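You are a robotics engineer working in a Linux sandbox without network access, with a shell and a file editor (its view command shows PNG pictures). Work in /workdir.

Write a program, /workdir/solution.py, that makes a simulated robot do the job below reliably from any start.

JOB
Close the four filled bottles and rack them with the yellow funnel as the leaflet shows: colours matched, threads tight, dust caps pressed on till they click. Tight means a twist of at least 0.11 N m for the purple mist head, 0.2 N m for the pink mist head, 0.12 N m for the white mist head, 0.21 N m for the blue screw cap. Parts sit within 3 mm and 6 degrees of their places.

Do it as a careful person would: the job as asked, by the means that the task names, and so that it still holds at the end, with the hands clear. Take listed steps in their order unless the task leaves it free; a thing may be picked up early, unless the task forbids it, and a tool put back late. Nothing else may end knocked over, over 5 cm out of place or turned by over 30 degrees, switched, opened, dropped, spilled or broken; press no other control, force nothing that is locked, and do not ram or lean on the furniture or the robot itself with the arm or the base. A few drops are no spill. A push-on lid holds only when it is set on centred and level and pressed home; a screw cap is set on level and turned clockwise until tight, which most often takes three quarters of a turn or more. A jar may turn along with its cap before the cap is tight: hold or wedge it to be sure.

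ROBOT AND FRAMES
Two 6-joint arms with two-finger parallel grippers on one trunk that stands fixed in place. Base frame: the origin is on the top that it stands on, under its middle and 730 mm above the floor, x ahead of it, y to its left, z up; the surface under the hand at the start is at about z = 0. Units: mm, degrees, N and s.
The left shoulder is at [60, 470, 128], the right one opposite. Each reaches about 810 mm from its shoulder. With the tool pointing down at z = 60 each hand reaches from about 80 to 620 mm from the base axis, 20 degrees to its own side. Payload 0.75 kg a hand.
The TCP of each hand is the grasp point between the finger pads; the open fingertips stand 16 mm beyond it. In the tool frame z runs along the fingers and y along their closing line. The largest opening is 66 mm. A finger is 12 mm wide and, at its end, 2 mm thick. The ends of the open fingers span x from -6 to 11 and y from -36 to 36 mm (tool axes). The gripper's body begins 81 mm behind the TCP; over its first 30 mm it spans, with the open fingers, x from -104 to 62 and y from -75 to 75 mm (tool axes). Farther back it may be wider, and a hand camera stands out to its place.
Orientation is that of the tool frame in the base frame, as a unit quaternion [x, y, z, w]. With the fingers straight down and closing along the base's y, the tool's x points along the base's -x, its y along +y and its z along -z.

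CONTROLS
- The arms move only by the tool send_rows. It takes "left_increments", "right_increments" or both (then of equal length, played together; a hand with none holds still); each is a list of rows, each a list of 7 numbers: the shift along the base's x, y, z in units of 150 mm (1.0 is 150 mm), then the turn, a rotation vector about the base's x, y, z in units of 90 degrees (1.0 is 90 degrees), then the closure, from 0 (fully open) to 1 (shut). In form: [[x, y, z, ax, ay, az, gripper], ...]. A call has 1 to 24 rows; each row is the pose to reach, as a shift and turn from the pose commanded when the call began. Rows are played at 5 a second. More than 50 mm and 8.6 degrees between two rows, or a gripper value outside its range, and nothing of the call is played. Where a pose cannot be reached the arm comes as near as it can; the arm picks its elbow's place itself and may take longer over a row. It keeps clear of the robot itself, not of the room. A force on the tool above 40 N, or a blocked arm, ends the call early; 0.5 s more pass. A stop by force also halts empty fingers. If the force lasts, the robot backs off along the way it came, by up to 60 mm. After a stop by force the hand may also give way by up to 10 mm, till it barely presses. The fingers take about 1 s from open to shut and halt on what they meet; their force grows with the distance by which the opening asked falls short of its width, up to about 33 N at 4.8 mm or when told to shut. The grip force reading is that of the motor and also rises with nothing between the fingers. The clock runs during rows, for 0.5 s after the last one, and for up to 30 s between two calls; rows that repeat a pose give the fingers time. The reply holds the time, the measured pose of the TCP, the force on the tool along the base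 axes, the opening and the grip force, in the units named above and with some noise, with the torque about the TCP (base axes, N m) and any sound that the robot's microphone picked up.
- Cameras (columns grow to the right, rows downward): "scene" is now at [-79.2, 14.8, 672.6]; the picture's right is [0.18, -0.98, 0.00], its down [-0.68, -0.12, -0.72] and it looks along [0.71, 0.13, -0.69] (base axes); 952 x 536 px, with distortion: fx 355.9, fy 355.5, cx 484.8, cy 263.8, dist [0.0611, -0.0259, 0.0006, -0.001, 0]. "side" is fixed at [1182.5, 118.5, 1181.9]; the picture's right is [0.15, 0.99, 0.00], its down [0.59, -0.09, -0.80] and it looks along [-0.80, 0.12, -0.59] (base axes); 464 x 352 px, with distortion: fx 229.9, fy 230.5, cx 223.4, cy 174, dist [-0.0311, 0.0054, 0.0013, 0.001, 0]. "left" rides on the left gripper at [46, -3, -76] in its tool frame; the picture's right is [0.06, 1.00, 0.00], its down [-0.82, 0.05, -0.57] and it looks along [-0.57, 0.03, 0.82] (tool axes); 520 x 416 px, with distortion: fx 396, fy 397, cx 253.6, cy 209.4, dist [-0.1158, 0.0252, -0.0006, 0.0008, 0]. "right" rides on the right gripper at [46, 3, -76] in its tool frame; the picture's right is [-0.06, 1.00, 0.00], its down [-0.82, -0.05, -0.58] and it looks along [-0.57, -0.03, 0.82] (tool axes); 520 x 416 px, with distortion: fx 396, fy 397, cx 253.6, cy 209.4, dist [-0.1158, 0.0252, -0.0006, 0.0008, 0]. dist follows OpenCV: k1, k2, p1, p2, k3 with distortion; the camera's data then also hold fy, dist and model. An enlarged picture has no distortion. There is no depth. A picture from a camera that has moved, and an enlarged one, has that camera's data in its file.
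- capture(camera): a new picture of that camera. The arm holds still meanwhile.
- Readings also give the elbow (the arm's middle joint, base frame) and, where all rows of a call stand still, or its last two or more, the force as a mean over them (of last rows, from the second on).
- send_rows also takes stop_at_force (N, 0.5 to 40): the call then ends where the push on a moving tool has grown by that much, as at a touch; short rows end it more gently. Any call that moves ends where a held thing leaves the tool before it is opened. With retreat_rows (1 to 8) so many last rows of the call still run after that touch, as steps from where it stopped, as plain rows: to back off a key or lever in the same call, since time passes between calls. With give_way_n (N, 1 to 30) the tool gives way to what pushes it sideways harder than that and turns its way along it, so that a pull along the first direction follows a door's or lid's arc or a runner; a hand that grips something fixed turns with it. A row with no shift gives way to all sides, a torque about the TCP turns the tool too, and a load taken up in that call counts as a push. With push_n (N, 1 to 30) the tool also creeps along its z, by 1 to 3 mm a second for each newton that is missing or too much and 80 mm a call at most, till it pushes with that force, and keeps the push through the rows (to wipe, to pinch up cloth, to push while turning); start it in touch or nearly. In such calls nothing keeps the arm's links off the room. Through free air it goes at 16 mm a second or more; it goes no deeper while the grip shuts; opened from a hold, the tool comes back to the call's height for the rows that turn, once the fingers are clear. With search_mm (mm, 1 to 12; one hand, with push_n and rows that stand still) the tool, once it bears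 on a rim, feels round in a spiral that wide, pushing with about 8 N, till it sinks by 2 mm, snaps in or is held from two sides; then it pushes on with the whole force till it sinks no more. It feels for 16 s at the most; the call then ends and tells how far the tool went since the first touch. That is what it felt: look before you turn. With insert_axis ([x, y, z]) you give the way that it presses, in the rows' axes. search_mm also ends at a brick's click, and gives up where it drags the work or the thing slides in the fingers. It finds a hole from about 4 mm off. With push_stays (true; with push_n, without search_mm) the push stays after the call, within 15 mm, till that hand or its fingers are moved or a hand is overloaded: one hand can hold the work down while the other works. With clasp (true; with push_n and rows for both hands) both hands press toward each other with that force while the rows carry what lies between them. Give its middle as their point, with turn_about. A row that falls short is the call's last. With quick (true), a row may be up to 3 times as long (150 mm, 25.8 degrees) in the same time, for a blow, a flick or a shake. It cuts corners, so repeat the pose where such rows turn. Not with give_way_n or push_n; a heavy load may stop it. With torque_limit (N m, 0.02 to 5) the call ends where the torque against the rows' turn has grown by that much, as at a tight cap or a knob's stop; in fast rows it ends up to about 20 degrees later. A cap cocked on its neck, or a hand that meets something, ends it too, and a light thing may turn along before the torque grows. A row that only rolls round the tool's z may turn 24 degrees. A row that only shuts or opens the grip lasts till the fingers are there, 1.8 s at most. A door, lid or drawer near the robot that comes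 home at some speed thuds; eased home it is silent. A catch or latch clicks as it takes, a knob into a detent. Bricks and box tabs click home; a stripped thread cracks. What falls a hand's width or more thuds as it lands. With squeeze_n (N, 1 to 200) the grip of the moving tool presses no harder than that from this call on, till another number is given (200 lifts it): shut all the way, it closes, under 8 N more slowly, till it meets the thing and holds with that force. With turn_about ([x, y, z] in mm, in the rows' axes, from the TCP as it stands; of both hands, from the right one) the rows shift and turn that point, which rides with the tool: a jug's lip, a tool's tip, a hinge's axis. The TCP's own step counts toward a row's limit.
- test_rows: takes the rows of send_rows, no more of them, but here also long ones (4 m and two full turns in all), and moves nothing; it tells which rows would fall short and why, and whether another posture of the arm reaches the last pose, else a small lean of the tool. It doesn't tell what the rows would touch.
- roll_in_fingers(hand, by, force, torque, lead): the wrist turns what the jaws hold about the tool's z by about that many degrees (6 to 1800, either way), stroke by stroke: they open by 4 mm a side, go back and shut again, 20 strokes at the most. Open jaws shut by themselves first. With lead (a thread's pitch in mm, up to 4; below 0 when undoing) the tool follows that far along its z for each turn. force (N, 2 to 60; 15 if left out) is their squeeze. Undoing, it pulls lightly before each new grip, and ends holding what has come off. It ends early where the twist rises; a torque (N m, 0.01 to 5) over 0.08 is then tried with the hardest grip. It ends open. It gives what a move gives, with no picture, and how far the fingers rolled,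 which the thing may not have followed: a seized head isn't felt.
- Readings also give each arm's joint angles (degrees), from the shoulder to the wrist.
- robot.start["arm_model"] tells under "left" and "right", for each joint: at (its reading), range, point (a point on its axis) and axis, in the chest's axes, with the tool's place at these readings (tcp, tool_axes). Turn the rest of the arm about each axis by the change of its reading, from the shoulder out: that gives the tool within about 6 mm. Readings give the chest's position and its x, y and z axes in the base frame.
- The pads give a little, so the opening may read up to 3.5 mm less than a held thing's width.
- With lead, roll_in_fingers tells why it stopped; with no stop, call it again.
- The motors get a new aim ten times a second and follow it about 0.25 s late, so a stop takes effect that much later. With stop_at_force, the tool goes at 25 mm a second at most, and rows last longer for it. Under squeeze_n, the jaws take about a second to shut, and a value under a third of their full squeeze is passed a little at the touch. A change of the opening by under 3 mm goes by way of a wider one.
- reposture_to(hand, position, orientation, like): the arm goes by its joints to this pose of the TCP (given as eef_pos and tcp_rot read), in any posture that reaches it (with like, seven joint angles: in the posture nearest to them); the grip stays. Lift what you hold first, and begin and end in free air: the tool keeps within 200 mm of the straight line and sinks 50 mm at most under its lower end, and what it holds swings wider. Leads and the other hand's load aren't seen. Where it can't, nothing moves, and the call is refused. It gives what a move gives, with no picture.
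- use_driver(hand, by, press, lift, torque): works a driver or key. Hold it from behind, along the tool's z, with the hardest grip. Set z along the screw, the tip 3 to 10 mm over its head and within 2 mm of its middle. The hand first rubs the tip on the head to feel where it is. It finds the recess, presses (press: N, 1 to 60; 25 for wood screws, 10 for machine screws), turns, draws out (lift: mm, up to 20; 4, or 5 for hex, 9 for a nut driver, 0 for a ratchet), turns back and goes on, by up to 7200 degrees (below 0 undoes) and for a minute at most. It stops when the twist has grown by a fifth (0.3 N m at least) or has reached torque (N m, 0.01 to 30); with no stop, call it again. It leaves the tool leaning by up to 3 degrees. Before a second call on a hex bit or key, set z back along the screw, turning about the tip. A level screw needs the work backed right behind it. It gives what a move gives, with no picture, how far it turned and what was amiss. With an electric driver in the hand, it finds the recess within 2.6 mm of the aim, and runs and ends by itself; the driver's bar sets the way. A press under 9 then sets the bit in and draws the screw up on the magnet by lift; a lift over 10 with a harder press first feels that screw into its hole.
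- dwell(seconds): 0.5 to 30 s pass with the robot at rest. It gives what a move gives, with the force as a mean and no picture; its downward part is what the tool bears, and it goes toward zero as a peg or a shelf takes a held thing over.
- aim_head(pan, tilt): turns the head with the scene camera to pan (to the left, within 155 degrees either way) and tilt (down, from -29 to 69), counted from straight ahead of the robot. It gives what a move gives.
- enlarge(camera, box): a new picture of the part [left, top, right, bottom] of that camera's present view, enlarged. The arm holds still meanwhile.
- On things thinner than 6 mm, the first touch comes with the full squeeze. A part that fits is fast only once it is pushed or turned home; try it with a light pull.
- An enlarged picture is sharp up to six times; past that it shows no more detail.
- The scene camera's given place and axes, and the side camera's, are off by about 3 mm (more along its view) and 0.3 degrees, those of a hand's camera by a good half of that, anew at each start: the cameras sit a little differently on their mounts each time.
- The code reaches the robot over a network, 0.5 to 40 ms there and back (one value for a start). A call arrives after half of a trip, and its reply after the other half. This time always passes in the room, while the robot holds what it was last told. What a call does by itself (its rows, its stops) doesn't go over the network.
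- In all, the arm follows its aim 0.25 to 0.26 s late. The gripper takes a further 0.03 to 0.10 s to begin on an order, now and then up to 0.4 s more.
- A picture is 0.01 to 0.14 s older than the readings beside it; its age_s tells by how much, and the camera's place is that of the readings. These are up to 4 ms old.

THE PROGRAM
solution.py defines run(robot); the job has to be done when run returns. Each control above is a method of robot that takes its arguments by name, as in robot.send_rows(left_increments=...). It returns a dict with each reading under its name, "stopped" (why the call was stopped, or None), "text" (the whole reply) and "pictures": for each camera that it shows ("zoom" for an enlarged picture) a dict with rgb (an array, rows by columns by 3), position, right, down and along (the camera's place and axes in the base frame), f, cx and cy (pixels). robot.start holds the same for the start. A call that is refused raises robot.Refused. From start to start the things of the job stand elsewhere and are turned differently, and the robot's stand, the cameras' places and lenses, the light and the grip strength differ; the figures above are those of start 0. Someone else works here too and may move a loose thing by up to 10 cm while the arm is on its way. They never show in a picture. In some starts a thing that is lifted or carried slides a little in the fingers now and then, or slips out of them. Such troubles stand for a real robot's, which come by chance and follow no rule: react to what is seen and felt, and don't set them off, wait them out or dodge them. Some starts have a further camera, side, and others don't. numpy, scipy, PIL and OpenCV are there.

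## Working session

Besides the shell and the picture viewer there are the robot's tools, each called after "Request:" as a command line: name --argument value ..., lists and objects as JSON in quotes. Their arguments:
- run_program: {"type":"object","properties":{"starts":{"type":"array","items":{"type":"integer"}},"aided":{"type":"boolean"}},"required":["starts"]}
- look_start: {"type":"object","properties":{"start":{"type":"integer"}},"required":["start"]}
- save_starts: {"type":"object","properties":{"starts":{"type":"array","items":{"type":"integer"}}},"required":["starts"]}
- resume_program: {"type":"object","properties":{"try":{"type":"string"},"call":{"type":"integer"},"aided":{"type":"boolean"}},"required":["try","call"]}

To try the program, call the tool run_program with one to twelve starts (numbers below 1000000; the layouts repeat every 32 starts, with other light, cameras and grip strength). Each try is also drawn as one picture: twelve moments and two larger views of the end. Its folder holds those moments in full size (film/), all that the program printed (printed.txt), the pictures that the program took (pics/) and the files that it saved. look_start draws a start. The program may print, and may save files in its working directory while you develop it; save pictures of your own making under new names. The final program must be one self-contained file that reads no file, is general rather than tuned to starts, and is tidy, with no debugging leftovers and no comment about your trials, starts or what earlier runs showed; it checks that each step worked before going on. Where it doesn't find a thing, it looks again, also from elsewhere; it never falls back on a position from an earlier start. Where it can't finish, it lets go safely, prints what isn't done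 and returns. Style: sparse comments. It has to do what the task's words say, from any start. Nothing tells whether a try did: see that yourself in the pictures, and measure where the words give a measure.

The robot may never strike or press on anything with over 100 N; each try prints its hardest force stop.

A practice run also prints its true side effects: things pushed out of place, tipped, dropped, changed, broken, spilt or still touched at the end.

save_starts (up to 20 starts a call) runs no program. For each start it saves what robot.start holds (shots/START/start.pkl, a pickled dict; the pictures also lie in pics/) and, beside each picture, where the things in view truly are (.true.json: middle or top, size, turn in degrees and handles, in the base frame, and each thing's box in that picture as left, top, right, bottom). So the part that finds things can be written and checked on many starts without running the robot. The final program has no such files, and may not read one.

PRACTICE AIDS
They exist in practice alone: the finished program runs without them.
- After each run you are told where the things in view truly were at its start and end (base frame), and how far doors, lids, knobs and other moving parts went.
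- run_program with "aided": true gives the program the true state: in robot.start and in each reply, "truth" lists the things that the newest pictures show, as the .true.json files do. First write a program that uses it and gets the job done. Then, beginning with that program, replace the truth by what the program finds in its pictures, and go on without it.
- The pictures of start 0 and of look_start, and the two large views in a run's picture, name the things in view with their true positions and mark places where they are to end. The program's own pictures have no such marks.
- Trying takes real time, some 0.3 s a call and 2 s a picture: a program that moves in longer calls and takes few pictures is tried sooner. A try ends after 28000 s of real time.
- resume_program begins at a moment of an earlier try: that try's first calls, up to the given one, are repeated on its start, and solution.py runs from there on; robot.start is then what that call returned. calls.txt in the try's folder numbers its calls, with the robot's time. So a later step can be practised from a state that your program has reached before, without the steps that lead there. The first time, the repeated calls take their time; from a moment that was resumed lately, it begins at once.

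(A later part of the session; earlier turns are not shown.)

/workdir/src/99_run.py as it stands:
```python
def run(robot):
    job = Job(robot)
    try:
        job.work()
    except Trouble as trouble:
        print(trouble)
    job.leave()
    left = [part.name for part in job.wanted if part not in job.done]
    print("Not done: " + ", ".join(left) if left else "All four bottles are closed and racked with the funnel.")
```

```bash
cd /workdir && cat build.sh && wc -l src/*.py dev/*.py && cat src/50_hands.py
```

```text
#!/bin/bash
cd /workdir; cat src/[0-8]*.py ${@:-src/99_run.py} > solution.py; cat src/[0-8]*.py > dev/core.py; python3 -m py_compile solution.py
    79 src/00_head.py
   158 src/10_arm.py
   292 src/20_view.py
   224 src/25_parts.py
   249 src/30_bot.py
   128 src/40_look.py
   415 src/45_find.py
   260 src/50_hands.py
   282 src/60_job.py
     9 src/99_run.py
    16 dev/aid.py
    25 dev/ca.py
     7 dev/cache.py
    23 dev/cal1.py
    25 dev/cal2.py
    47 dev/cal3.py
    45 dev/cal4.py
    33 dev/cal5.py
  2087 dev/core.py
    14 dev/d1.py
    19 dev/dry.py
    12 dev/e1.py
    21 dev/e10.py
    15 dev/e11.py
     8 dev/e12.py
    11 dev/e2.py
    17 dev/e3.py
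    13 dev/e4.py
    16 dev/e5.py
    17 dev/e6.py
    26 dev/e7.py
     9 dev/e8.py
    17 dev/e9.py
     9 dev/ed.py
    27 dev/fr1.py
    23 dev/fr2.py
    24 dev/geo.py
    32 dev/h1.py
    20 dev/hk.py
    32 dev/k1.py
    34 dev/k2.py
    24 dev/kin.py
    27 dev/lay.py
    14 dev/ld.py
     9 dev/lg.py
    57 dev/lib0.py
    10 dev/mont.py
    38 dev/pl.py
    12 dev/pl2.py
    19 dev/rec.py
    28 dev/rep.py
    22 dev/shp.py
    13 dev/sv.py
    15 dev/t1.py
    22 dev/th.py
    11 dev/tile.py
   111 dev/tr.py
    13 dev/tt.py
    12 dev/tv.py
    61 dev/vis0.py
    41 dev/vv.py
    37 dev/x1.py
    17 dev/x2.py
    29 dev/x3.py
    84 dev/x4.py
    26 dev/x5.py
    81 dev/x6.py
    69 dev/x7.py
    15 dev/x8.py
    27 dev/x9.py
     3 dev/xa.py
    57 dev/xb.py
    69 dev/xc.py
  5893 total
# ---------------------------------------------------------------- picking and placing

# The fingertips reach down to 'low' on the part and 'depth' past its axis; they come 'slack' wider than it is.
# A lying cap can also be taken askew, so that it turns between the fingers, or by its ends.
Hold = collections.namedtuple("Hold", "low width depth squeeze slack cost skew", defaults=(0,))
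Plan = collections.namedtuple("Plan", "cost arm hold tilt yaw")
HOLDS = {SLIM: [Hold(32, 32, 12, 28, 15, 0), Hold(50, 32, 12, 28, 13, 12), Hold(80, 18, 7, 28, 15, 30)],
         STOUT: [Hold(32, 38, 12, 28, 15, 0), Hold(51, 38, 12, 28, 13, 12), Hold(82, 18, 7, 28, 15, 30)],
         REFILL: [Hold(66, 54, 12, 28, 12, 0), Hold(88, 54, 12, 28, 12, 12), Hold(127.5, 22, 7, 28, 15, 30)],
         FUNNEL: [Hold(48, 51.5, 8, 18, 14, 0)],
         HEAD: [Hold(74.5, 21, 7, 20, 15, 0), Hold(74, 21, 3.5, 20, 12, 6)],
         DUST_CAP: [Hold(7, 19, 7, 24, 15, 0), Hold(6, 19, 4, 24, 13, 6), Hold(3, 19, 4, 24, 8, 20),
                    Hold(5, 19, 4, 24, 14, 40, 25), Hold(5, 19, 4, 24, 14, 40, -25), Hold(5, 22, 4, 24, 10, 30, 90)],
         SCREW_CAP: [Hold(3.5, 26, 6, 30, 15, 0), Hold(1.5, 26, 3.5, 30, 13, 6), Hold(1.5, 26, 4, 24, 8, 20),
                     Hold(1.5, 26, 4, 24, 12, 40, 20), Hold(1.5, 26, 4, 24, 12, 40, -20), Hold(1.5, 15, 4, 24, 12, 30, 90)]}
YAWS = rad(np.arange(-180, 180, 10))
TILTS = rad(np.arange(-140, 141, 10))
BACK = 45
TIPPED = {HEAD: 11, SCREW_CAP: 16}


def grasp_pose(p, axis, hold, tilt, yaw):
    R = frame(axis) @ about(2, yaw) @ about(1, tilt) @ DOWN @ about(2, rad(hold.skew))
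    height = hold.low + hold.depth * np.maximum(np.cos(tilt), 0) + 6 * np.abs(np.sin(tilt))
    return p + axis * np.asarray(height)[..., None] - R[..., 2] * (16 - hold.depth), R


def opening(hold):
    return hold.width + hold.slack


def back_off(part, hold):
    """How far the hand draws back to be clear of a part."""
    return max(BACK, part.shape.height - hold.low + 6)


class Handler(Finder):
    def pose_costs(self, arm, part, at, R, hold, rise, host=None, margin=1.0):
        """The cost of having the open hand round a part in each of these poses, and of coming and leaving."""
        cost, joints, gap = np.full(len(at), np.inf), np.zeros((len(at), 6)), opening(hold)
        ok = np.flatnonzero(R[:, 2, 2] < 0.05)
        if len(ok):
            back = R[ok, :, 2] * back_off(part, hold)
            places = at[ok] + np.array([0 * back, -back / 2, -back, 0 * back + UP * rise / 2, 0 * back + UP * rise])
            q, room = arm.joints_for(places, np.broadcast_to(R[ok], places.shape + (3,)))
            room = np.where(np.abs(q - q[0]).max(-1) < rad(60), room, -1).min(0)
            joints[ok] = q[0]
            X, radii = arm_balls(arm, q[0], gap)
            good = (room > rad(2) * margin) & (X[..., 2].min(-1) > margin)
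            good &= clearance(X, radii, [part] + [host] * (host is not None), table=False) > 2 * margin - 1
            ok, q, room = ok[good], q[:, good], room[good]
        if len(ok):
            obstacles = self.obstacles(arm, [self.parts[part.name], host])
            X, radii = arm_balls(arm, q, gap)
            free = np.min([clearance(X[..., :TIP_POINTS, :], 0, obstacles, table=False) + 3, arm_room(X),
                           clearance(X[..., TIP_POINTS:, :], radii[TIP_POINTS:], obstacles)], (0, 1))
            cost[ok] = np.where(free > 3.5 * margin, 120 / np.maximum(free, 1) + 60 / np.degrees(room), np.inf)
        return cost, joints

    def grasp_costs(self, arm, part, hold, rise, host, tilts):
        tilt, yaw = np.meshgrid(tilts, YAWS, indexing="ij")
        at, R = grasp_pose(part.p, part.axis, hold, tilt.ravel(), yaw.ravel())
        cost, q = self.pose_costs(arm, part, at, R, hold, rise, host)
        return cost.reshape(tilt.shape), q.reshape(tilt.shape + (6,))

    def lift_for(self, part):
        berth = self.berth(part)
        return max(berth.rise + 10, 32) if berth else 32

    def picks(self, part):
        """For each hand and hold, the tilts at which it can take the part, their costs and the joints."""
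        for arm, hold in itertools.product(self.arms, HOLDS[part.shape]):
            if hold.skew and abs(part.axis[2]) > 0.2:
                continue
            tilts = TILTS[np.abs(np.abs(TILTS) - np.pi / 2) < rad(1 if hold.skew == 90 else 25 if hold.skew else 180)]
            cost, q = self.grasp_costs(arm, part, hold, self.lift_for(part), None, tilts)
            k = np.isfinite(cost).any(1)
            if k.any():
                yield arm, hold, tilts[k], cost[k], q[k]

    def plan(self, part, seat, picks=None):
        """The best way for one hand to take a part to a seat, or None."""
        plans = []
        for arm, hold, tilts, pick, pick_q in self.picks(part) if picks is None else picks:
            place, place_q = self.grasp_costs(arm, part.moved(seat.p, seat.axis), hold._replace(skew=90 * (hold.skew == 90)),
                                              seat.rise + 14, seat.host, tilts)
            slant = np.abs(np.abs(tilts) - np.arccos(seat.axis[2]))
            cost = (pick[:, :, None] + place[:, None] + norm(pick_q[:, :, None] - place_q[:, None]) * 1.5
                    + (slant * 15 + (tilts > 0.2) * 6)[:, None, None] + hold.cost)
            t, a, _ = np.unravel_index(cost.argmin(), cost.shape)
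            plans.append(Plan(cost.min(), arm, hold, tilts[t], YAWS[a]))
        return min((plan for plan in plans if np.isfinite(plan.cost)), key=lambda plan: plan.cost, default=None)

    def pick(self, part, plan):
        arm, hold = plan.arm, plan.hold
        planned, R = grasp_pose(part.p, part.axis, hold, plan.tilt, plan.yaw)
        back = R[:, 2] * back_off(part, hold)
        self.park(self.other(arm))
        arm.hold, arm.closure = hold, 1 - opening(hold) / 66
        self.travel(arm, arm.joints_for(planned - back, R)[0])
        self.glance()
        self.confirm(part, self.look(arm))
        p, R = min((grasp_pose(part.p, part.axis, hold, plan.tilt, yaw) for yaw in rad(np.arange(360))),
                   key=lambda pose: norm(turn_of(pose[1] @ R.T)))
        if norm(p - planned) > 9:
            raise Trouble("the %s has shifted" % part.name)
        near = p - back + R[:, 2] * (17 if part.shape.opaque else 0)
        self.glide(arm, near, R)
        self.settle(arm, near, R, hold.slack / 10, 2)
        self.glide(arm, p - R[:, 2] * 2, R, 60)
        self.settle(arm, p, R, 1.0, 3)
        self.fingers(arm, 0, squeeze_n=hold.squeeze)
        gap = arm.gap
        if not -4.5 < gap - hold.width < 3:
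            raise Lost("the fingers did not close on the %s" % part.name)
        (p, R), lift = arm.pose(), self.lift_for(part)
        arm.origin = self.berth(part) or Seat(part.p, axis=part.axis)
        axis = unit(part.axis @ R * ((0, 1, 0) if hold.skew == 90 else (1, 0, 1)))
        arm.held, arm.grip = part, ((part.middle() - p) @ R * (1, 0, 1) - axis * part.shape.middle, axis)
        self.glide(arm, p + UP * lift, R, 50)
        if self.check_grip(arm, self.look(arm)) > 6 or abs(arm.gap - gap) > 2.5:
            self.lower(arm, p, R, np.linspace(lift, 0, 11)[1:])
            self.let_go(arm)
            part.p, part.axis = arm.origin.p, arm.origin.axis
            self.withdraw(arm, part)
            raise Trouble("the %s slid in the fingers" % part.name)

    def check_grip(self, arm, view):
        """Measures how the part sits in the fingers; gives how far it has slid since the last look."""
        part, (p, R) = arm.held, arm.pose()
        pinch = (p + R[:, 2] * 8 - part.p) @ part.axis
        sights, most = self.sights(part, [view], 30), 10 if part.shape is DUST_CAP else 30
        slide, aside, tip = vec(*itertools.product(np.arange(-3, 15 + part.shape.height / 4, 3), range(-6, 7, 3),
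                                                   rad(np.arange(-most, most + 1, 5)))).T
        axis = turn(R[:, 1] * tip[:, None]) @ part.axis
        foot = part.at(pinch) - axis * pinch - UP * slide[:, None] + np.cross(UP, R[:, 1]) * aside[:, None]
        paint = self.paint_score(part, foot, axis, sights, 2, 60)[0]
        prior = looseness((2.5, 1.5, 2.5), (1, 5, 1), R)
        fits = [self.refine(part, sights, looseness((1.5, 1.5, 1.5), (0.7, 1.5, 0.7), R), pinch, (2.5, 1.5, 1, 0.6))]
        fits += [self.refine(part.moved(foot[k], axis[k]), sights, prior, pinch + slide[k] * part.axis[2], (2.5, 1.5, 1, 0.6))
                 for k in best_apart(paint, np.c_[slide, aside, tip * 30], 5, 12)]
        fit = max(fits, key=lambda fit: quality(fit) * 1.3 + 0.1 if fit is fits[0] else
                  quality(fit) * (angle_between(fit.part.axis, part.axis) < most + 5))
        self.dbg = fit, fits  # DEV
        if quality(fit) < 0.55:
            return 0.0
        slid = norm(fit.part.middle() - part.middle())
        arm.grip = (fit.part.p - p) @ R, fit.part.axis @ R
        self.carry_along(arm)
        return slid

    def place_pose(self, arm, seat, R):
        """The tool poses, nearest to the orientations R, that have the held part on a seat."""
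        R = swing(R @ arm.grip[1], seat.axis) @ R
        return seat.p - R @ arm.grip[0], R

    def aim(self, arm, seat_of, R):
        """Looks at the held part and at what it goes on; gives the tool's pose with the part seated."""
        view = self.look(arm)
        self.check_grip(arm, view)
        self.align()
        host = seat_of().host
        if host is not None:
            sights = [(view, things + [arm.held]) for view, things in self.sights(host, [view])]
            fit = self.refine(host, sights, looseness((1.2, 1.2, 0.5), (0.3, 0.3, 1)), host.shape.height, (2, 1.2, 0.8))
            if fit.edges > 0.4:
                host.p, host.axis = fit.part.p, UP
        return self.place_pose(arm, seat_of(), R)

    def lower(self, arm, p, R, heights):
        """Goes down by stages till something bears; gives the height that is left."""
        for height in heights:
            stopped = self.straight(arm, p + UP * height, R, 50)
            if stopped or arm.pose()[0][2] - p[2] > height + 1.5 and arm.force[2] > 5:
                break
        return arm.pose()[0][2] - p[2]

    def put(self, arm, seat_of):
        """Sets the held part on its seat and keeps hold of it."""
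        part, seat = arm.held, seat_of()
        at, R = self.place_pose(arm, seat, arm.pose()[1])
        at, R = self.place_pose(arm, seat, turn(YAWS[:, None] * seat.axis) @ R)
        cost, q = self.pose_costs(arm, part.moved(seat.p, seat.axis), at, R, arm.hold, seat.rise + 14, seat.host, 0.3)
        k = np.argmin(cost + norm(q - arm.q) * 1.5)
        if not np.isfinite(cost[k]):
            raise Trouble("the %s cannot be set down as it is held" % part.name)
        self.travel(arm, arm.joints_for(at[k] + UP * (seat.rise + 14), R[k])[0])
        self.glance()
        p, R = self.aim(arm, seat_of, R[k])
        threaded = seat.host is not None and part.shape in TIPPED
        mouth = seat.rise
        if part.shape is HEAD:
            self.hover(arm, p + UP * (mouth + 4), R, 1.5)
            mouth = NECK if seat.host else 0
            self.glide(arm, p + UP * (mouth + 14), R, 60)
            p, R = self.aim(arm, seat_of, R)
        for attempt in range(8 if threaded else 4):
            aside = about(2, attempt * 2.1)[:, 0] * 1.2 * (attempt > 1)
            if (self.hook_on(arm, seat, p + aside, R, (-1) ** attempt) if threaded else
                    self.drop_in(arm, mouth, p + aside, R)):
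                return
            self.glide(arm, p + UP * (mouth + 14), R, 60)
            p, R = self.aim(arm, seat_of, R)
        raise Misfit("the %s does not go onto its seat" % part.name)

    def drop_in(self, arm, mouth, p, R):
        """Lowers the held part through a mouth at this height over its seat, with a wiggle if it sticks there."""
        self.hover(arm, p + UP * (mouth + 3.5), R, 0.6 if mouth else 1.5)
        if mouth > 12 and self.lower(arm, p, R, [mouth - 10]) > mouth - 6:
            aim_p, aim_R = arm.chain(arm.command)[:2]
            angle = np.linspace(0, 4 * np.pi, 21)[1:]
            self.send(arm, arm.solve(aim_p + about(2, angle)[:, :, 0] * 4.5 * np.sin(angle / 4)[:, None], aim_R)[0])
            if arm.pose()[0][2] - p[2] > mouth - 6:
                return False
        return (self.lower(arm, p, R, [-0.5]) < max(3.5, mouth - 10)
                and (arm.held.shape is not FUNNEL or self.check_grip(arm, self.look(arm)) < 5))

    def hook_on(self, arm, seat, p, R, way):
        """Hooks the low edge of a tipped cap behind its neck, draws it against the neck and sets it level.
        A cap that bears on the neck drags it along, so the draw is by the first joint, which keeps the height."""
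        part, stem = arm.held, seat.rise - NECK
        rim = arm.grip[0] + arm.grip[1] * stem
        mouth = p + R @ rim + UP * NECK
        outward = (mouth - arm.shoulder) * (1, 1, 0)
        side = np.cross(UP, unit(outward)) * way
        tip = rad(TIPPED[part.shape])
        dip = (part.shape.radius - 1) * np.sin(tip)

        def pose(out, up, tipped=tip):
            Q = turn(np.cross(UP, side) * tipped) @ R
            return mouth + side * out + UP * up - Q @ rim, Q

        q, room = arm.joints_for(*pose(0, 0))
        if room < rad(1) or self.hand_room(arm, q, arm.gap, self.obstacles(arm, [seat.host])) < 1:
            return False
        for up, within in (dip + 2.5, 1.2), (dip / 5, (1.6, 1.6, dip / 4)):
            self.glide(arm, *pose(4.5, up), 60)
            self.settle(arm, *pose(4.5, up), within, 4, rim)
        draw = ((part.at(stem) - mouth) @ side + 4.5) / norm(outward)
        if (self.follow(arm, joint_line(arm.q, arm.q - np.eye(6)[0] * way * draw, 2), 15)
                or self.straight(arm, *pose(-3.5, -4.5, tip / 2), 20, free=False)):
            return False
        return (part.at(stem) - mouth)[2] < -1.8 and self.lower(arm, p, R, [0]) < 3

    def hover(self, arm, p, R, within):
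        self.glide(arm, p, R, 80)
        self.settle(arm, p, R, within, beyond=arm.grip[0])

    def let_go(self, arm):
        """Takes the load off the arm, then opens."""
        if abs(arm.force[2]) > 4:
            self.bear(arm, np.zeros(3))
        arm.held = None
        self.fingers(arm, opening(arm.hold))

    def withdraw(self, arm, part):
        p, R = arm.pose()
        self.glide(arm, p - R[:, 2] * back_off(part, arm.hold), R)
```

```bash
cd /workdir && cat src/60_job.py src/99_run.py
```

```text
# ---------------------------------------------------------------- the job

TIGHT = {"purple mist head": 0.11, "pink mist head": 0.2, "white mist head": 0.12, "blue screw cap": 0.21}
STEPS = [["purple-banded bottle", "pink-banded bottle", "white-banded bottle", "refill bottle"], ["yellow funnel"],
         [colour + " mist head" for colour in COLOURS], ["blue screw cap"], [colour + " dust cap" for colour in COLOURS]]
CAPS = DUST_CAP, SCREW_CAP
# Degrees that the wrist rolls to either side and that a thread runs freely; its lead in mm a degree.
WRIST, FREE_RUN, LEAD = 165, {HEAD: 480, SCREW_CAP: 390}, 3 / 360


class Job(Handler):
    def free_places(self, part, count):
        """Free places on the mat, the roomiest first."""
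        places = vec(*[self.board.point(x, y, 8) for x in (-45, -20, 10, 40) for y in range(-180, 181, 20)
                       if x < 0 or y > 70])
        others = [thing for thing in self.neighbours(part) if thing is not self.rack]
        free = clearance(places[:, None] + UP * vec(35, 90)[:, None], 0, others, 150, False) - part.shape.radius
        worth = np.where(free > 10, free - 0.1 * norm(places - part.p), -np.inf)
        return places[best_apart(worth, places, 60, count)]

    def standing_seats(self, part, count=6):
        if part.shape in HANGING:
            return [seat for seat in self.stand_holes(part) if part.shape.radius <
                    min(thing.distance(seat.p * (1, 1, 0) + UP * 125) for thing in self.neighbours(part))]
        return [Seat(p) for p in self.free_places(part, count)]

    def lying_seats(self, part):
        for place, heading in itertools.product(self.free_places(part, 4), rad([90, 135, 45, 180, 225, 270, 0, 315])):
            axis = about(2, heading)[:, 0]
            yield Seat(self.resting(part.shape, place, axis), axis=axis)

    def first_plan(self, part, seats, then=lambda part: True):
        """The first of the seats that a hand can take the part to, and from which the next move can be made."""
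        picks = list(self.picks(part))
        for seat in seats if picks else ():
            plan = self.plan(part, seat, picks)
            if plan and then(part.moved(seat.p, seat.axis)):
                return plan, seat
        return None

    def set_aside(self, part, plan, seat):
        self.pick(part, plan)
        self.put(plan.arm, lambda: seat)
        self.let_go(plan.arm)
        part.p, part.axis = seat.p, seat.axis
        part.ends_known = False
        self.withdraw(plan.arm, part)
        self.confirm(part, self.look(plan.arm))

    def stand_up(self, cap):
        """Stands a cap that lies or is upside down on its open end; tells whether that could be done."""
        for _ in range(6):
            if not cap.ends_known and (cap.shape is SCREW_CAP or abs(cap.axis[2]) < 0.6):
                self.tell_ends(cap)
            if angle_between(cap.axis, UP) < 50:
                return True
            way = (self.first_plan(cap, self.standing_seats(cap))
                   or self.first_plan(cap, self.lying_seats(cap), lambda c: self.first_plan(c, self.standing_seats(c, 2))))
            if way is None:
                return False
            self.set_aside(cap, *way)
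        return False

    def bring(self, part):
        """Takes a part to its seat; gives the hand, which still holds it."""
        if part.shape in CAPS and not self.stand_up(part):
            raise Trouble("no hand can stand the %s up" % part.name)
        plan = self.plan(part, self.seat(part))
        if plan is None:
            way = self.first_plan(part, self.standing_seats(part), lambda moved: self.plan(moved, self.seat(part)))
            if way is None:
                raise Trouble("no hand can take the %s" % part.name)
            self.set_aside(part, *way)
            return self.bring(part)
        self.pick(part, plan)
        self.put(plan.arm, lambda: self.seat(part))
        return plan.arm

    def install(self, part):
        """Brings a part to its seat, unless it is there, makes it fast and checks it."""
        self.heard = ""
        if not self.seated(part):
            part.turned, part.fast = 0.0, False
            arm = self.bring(part)
        elif part.shape in SINK and not part.fast:
            arm = self.come_over(self.nearer_arm(part.p), part)
        else:
            self.done.add(part)
            return
        if part.shape is DUST_CAP:
            self.press_home(arm)
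        self.let_go(arm)
        part.p, part.axis = self.home(part), UP
        if part.name in TIGHT:
            arm = self.come_over(arm, part)
            self.screw(arm, part)
        self.withdraw(arm, part)
        part.fast |= part.shape is DUST_CAP and self.clicked()
        self.glance()
        self.confirm(part, self.look(arm))
        if not self.seated(part):
            raise Lost("the %s is not on its seat" % part.name)
        if part.shape in SINK and not part.fast:
            raise Trouble("the %s is not fast" % part.name)
        self.done.add(part)
        self.align()

    def clicked(self):
        return max(self.heard.rfind("snap"), self.heard.rfind("click")) > self.heard.rfind("pop")

    def press_home(self, arm):
        if arm.held is None:
            self.fingers(arm, 0, squeeze_n=arm.hold.squeeze)
        for force in 8, 13, 18, 23, 28:
            self.bear(arm, -UP * force)
            if self.clicked():
                return

    def screwing_pose(self, arm, part, roll):
        """The tool's pose over a cap on its neck, with the last joint at this angle, and the room to its limits."""
        foot = self.seat(part).p - UP * min(part.turned * LEAD, SINK[part.shape])
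        p, R = grasp_pose(foot, UP, HOLDS[part.shape][0], 0.0, 0.0)
        q = arm.joints_for(p, R)[0]
        q, room = arm.joints_for(p, about(2, q[5] - rad(roll)) @ R)
        return arm.true(q) + (room,)

    def come_over(self, arm, part):
        """Brings an open hand, pointing down, round a cap on its neck; gives that hand."""
        hold = HOLDS[part.shape][0]
        p, R, room = self.screwing_pose(arm, part, 0)
        near = norm(arm.pose()[0] - p) < 20
        if not near or angle_between(arm.pose()[1][:, 2], -UP) > 4:
            if near:
                self.withdraw(arm, part)
            if room < rad(3):
                arm = self.other(arm)
            self.park(self.other(arm))
            arm.closure = 1 - opening(hold) / 66
            p, R, room = self.screwing_pose(arm, part, -WRIST)
            self.travel(arm, arm.joints_for(p + UP * BACK, R)[0])
            self.look(arm)
            self.glide(arm, *self.screwing_pose(arm, part, -WRIST)[:2], 60)
        arm.hold = hold
        return arm

    def stroke(self, arm, part, lean):
        """Turns a cap as far as the wrist goes or till it is tight, and tells whether it is. The bottle is
        kept from turning along by a press and, near the thread's end, by leaning it till it jams in its hole."""
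        bottle, need = self.seat(part).host, TIGHT[part.name]

        def level():
            p, R = arm.pose()
            return np.r_[centre[:2], p[2]], swing(R[:, 2], -UP) @ R

        def turn_to(angle, step):
            return self.roll(arm, angle, step, (angle - np.degrees(arm.q[5])) * LEAD, torque_limit=need + 0.04)

        self.roll(arm, -WRIST)
        centre = self.screwing_pose(arm, part, 0)[0]
        self.settle(arm, centre, level()[1], 1.2)
        self.fingers(arm, 0, squeeze_n=200 if need > 0.15 else 24)
        if abs(arm.gap - arm.hold.width + 1) > 3:
            raise Lost("the fingers did not close on the %s" % part.name)
        self.bear(arm, -UP * 16)
        free = min(FREE_RUN[part.shape] - part.turned, 2 * WRIST)
        tight = free > 20 and turn_to(free - WRIST, 22)
        if not tight and arm.q[5] < rad(WRIST - 60):
            T = turn(self.rack.R[:, 0] * rad(lean if bottle.shape is REFILL else -lean))
            (p, R), pivot = level(), bottle.at(8)
            self.bear(arm, -UP * 15, arm.joints_for(pivot + T @ (p - pivot), T @ R)[0])
            while not tight and arm.q[5] < rad(WRIST - 20):
                tight = turn_to(min(np.degrees(arm.q[5]) + 160, WRIST), 8)
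        part.turned += np.degrees(arm.q[5]) + WRIST
        if tight and part.turned < FREE_RUN[part.shape] / 2:
            self.roll(arm, -WRIST)
            part.turned, tight = 0, False
        self.straight(arm, *level(), 60, free=False)
        self.let_go(arm)
        return tight

    def screw(self, arm, part):
        """Screws a cap down. The last stroke ends early enough for the open hand to roll on, which frees
        a fingertip that clings to the cap."""
        for lean in 7, 7, 8, 8.5, 9, 9, 9:
            part.fast = bool(self.stroke(arm, part, lean))
            if part.fast and arm.q[5] < rad(WRIST - 80):
                break
        for angle in WRIST, 0, WRIST, -WRIST:
            self.roll(arm, angle)
            if norm(self.relocate(part, self.look(arm)).part.p - part.p) < 3.5:
                break

    def set_down(self, arm):
        """Stands what a hand holds on a safe place, or else lays it on the mat as it is held."""
        part, (p, R) = arm.held, arm.pose()
        sunk = [seat.p[2] + seat.rise + 14 - part.p[2] for seat in self.berths(part) if norm((seat.p - part.p)[:2]) < 25]
        self.straight(arm, p + UP * max(sunk + [1]), R, 60)
        for seat in self.standing_seats(part)[:2] + [arm.origin]:
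            try:
                return self.put(arm, lambda: seat)
            except Trouble:
                if arm.held is None:
                    raise
        place = self.free_places(part, 1)[0]
        skin = np.vstack([finger_points(arm.gap), part.shape.skin @ frame(arm.grip[1]).T + arm.grip[0]]) @ R.T
        p = place - UP * skin[:, 2].min()
        self.travel(arm, arm.joints_for(p + UP * 100, R)[0])
        self.lower(arm, p, R, [25, 12, 6, 1])

    def free_hands(self, part):
        for arm in self.arms:
            if arm.held:
                self.set_down(arm)
            if arm.hold and arm.gap < opening(arm.hold) - 3:
                self.let_go(arm)
            if arm.hold and arm.pose()[0][2] < 200:
                self.withdraw(arm, part)

    def recover(self, part, trouble):
        """Frees the hands after a mishap, and finds the part again if it was lost.
        A dust cap that did not fit may be upside down; taken to be so, it is laid down and looked at."""
        lost, misfit, part.ends_known = isinstance(trouble, Lost), isinstance(trouble, Misfit), False
        for _ in range(3):
            print(trouble)
            try:
                self.free_hands(part)
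                break
            except Trouble as another:
                trouble, lost = another, lost or isinstance(another, Lost)
        else:
            raise trouble
        if lost:
            self.find(part)
        elif misfit and part.shape is DUST_CAP:
            part.p, part.axis = part.at(part.shape.height), -part.axis

    def persist(self, action, parts):
        """Does the action to all the parts; one that fails is taken up again after the others."""
        waiting, mishaps = list(parts), 0
        while waiting:
            part = waiting.pop(0)
            try:
                action(part)
            except Trouble as trouble:
                self.recover(part, trouble)
                waiting.append(part)
                mishaps += 1
                if mishaps > 4 + len(parts):
                    raise Trouble("the %s could not be put in place" % part.name)

    def inspect(self):
        """Looks at the rack from two sides, and takes up again what does not show in its place."""
        views = [view for y in (-70, 60) for view in self.looks_at(self.rack.point(0, y, 70), 300, vec(-0.3, -0.25, 1), self.right)]
        for part in self.wanted:
            fit = self.refit(part, self.sights(part, views))
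            if fit.seen > 0.5 and quality(fit) < 0.4:
                self.find(part)
                if not self.seated(part):
                    self.done.discard(part)

    def work(self):
        self.survey()
        for _ in range(2):
            for step in STEPS:
                for cap in self.wanted:
                    if cap.shape in CAPS and cap not in self.done and angle_between(cap.axis, UP) > 50:
                        self.persist(self.stand_up, [cap])
                self.persist(self.install, [self.parts[name] for name in step if self.parts[name] not in self.done])
            self.inspect()
            if len(self.done) == len(self.wanted):
                break

    def leave(self):
        """Lets go of everything and takes the hands away."""
        for arm in self.arms:
            try:
                self.free_hands(arm.held or self.wanted[0])
                self.park(arm)
            except Trouble as trouble:
                print(trouble)


def run(robot):
    job = Job(robot)
    try:
        job.work()
    except Trouble as trouble:
        print(trouble)
    job.leave()
    left = [part.name for part in job.wanted if part not in job.done]
    print("Not done: " + ", ".join(left) if left else "All four bottles are closed and racked with the funnel.")
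```

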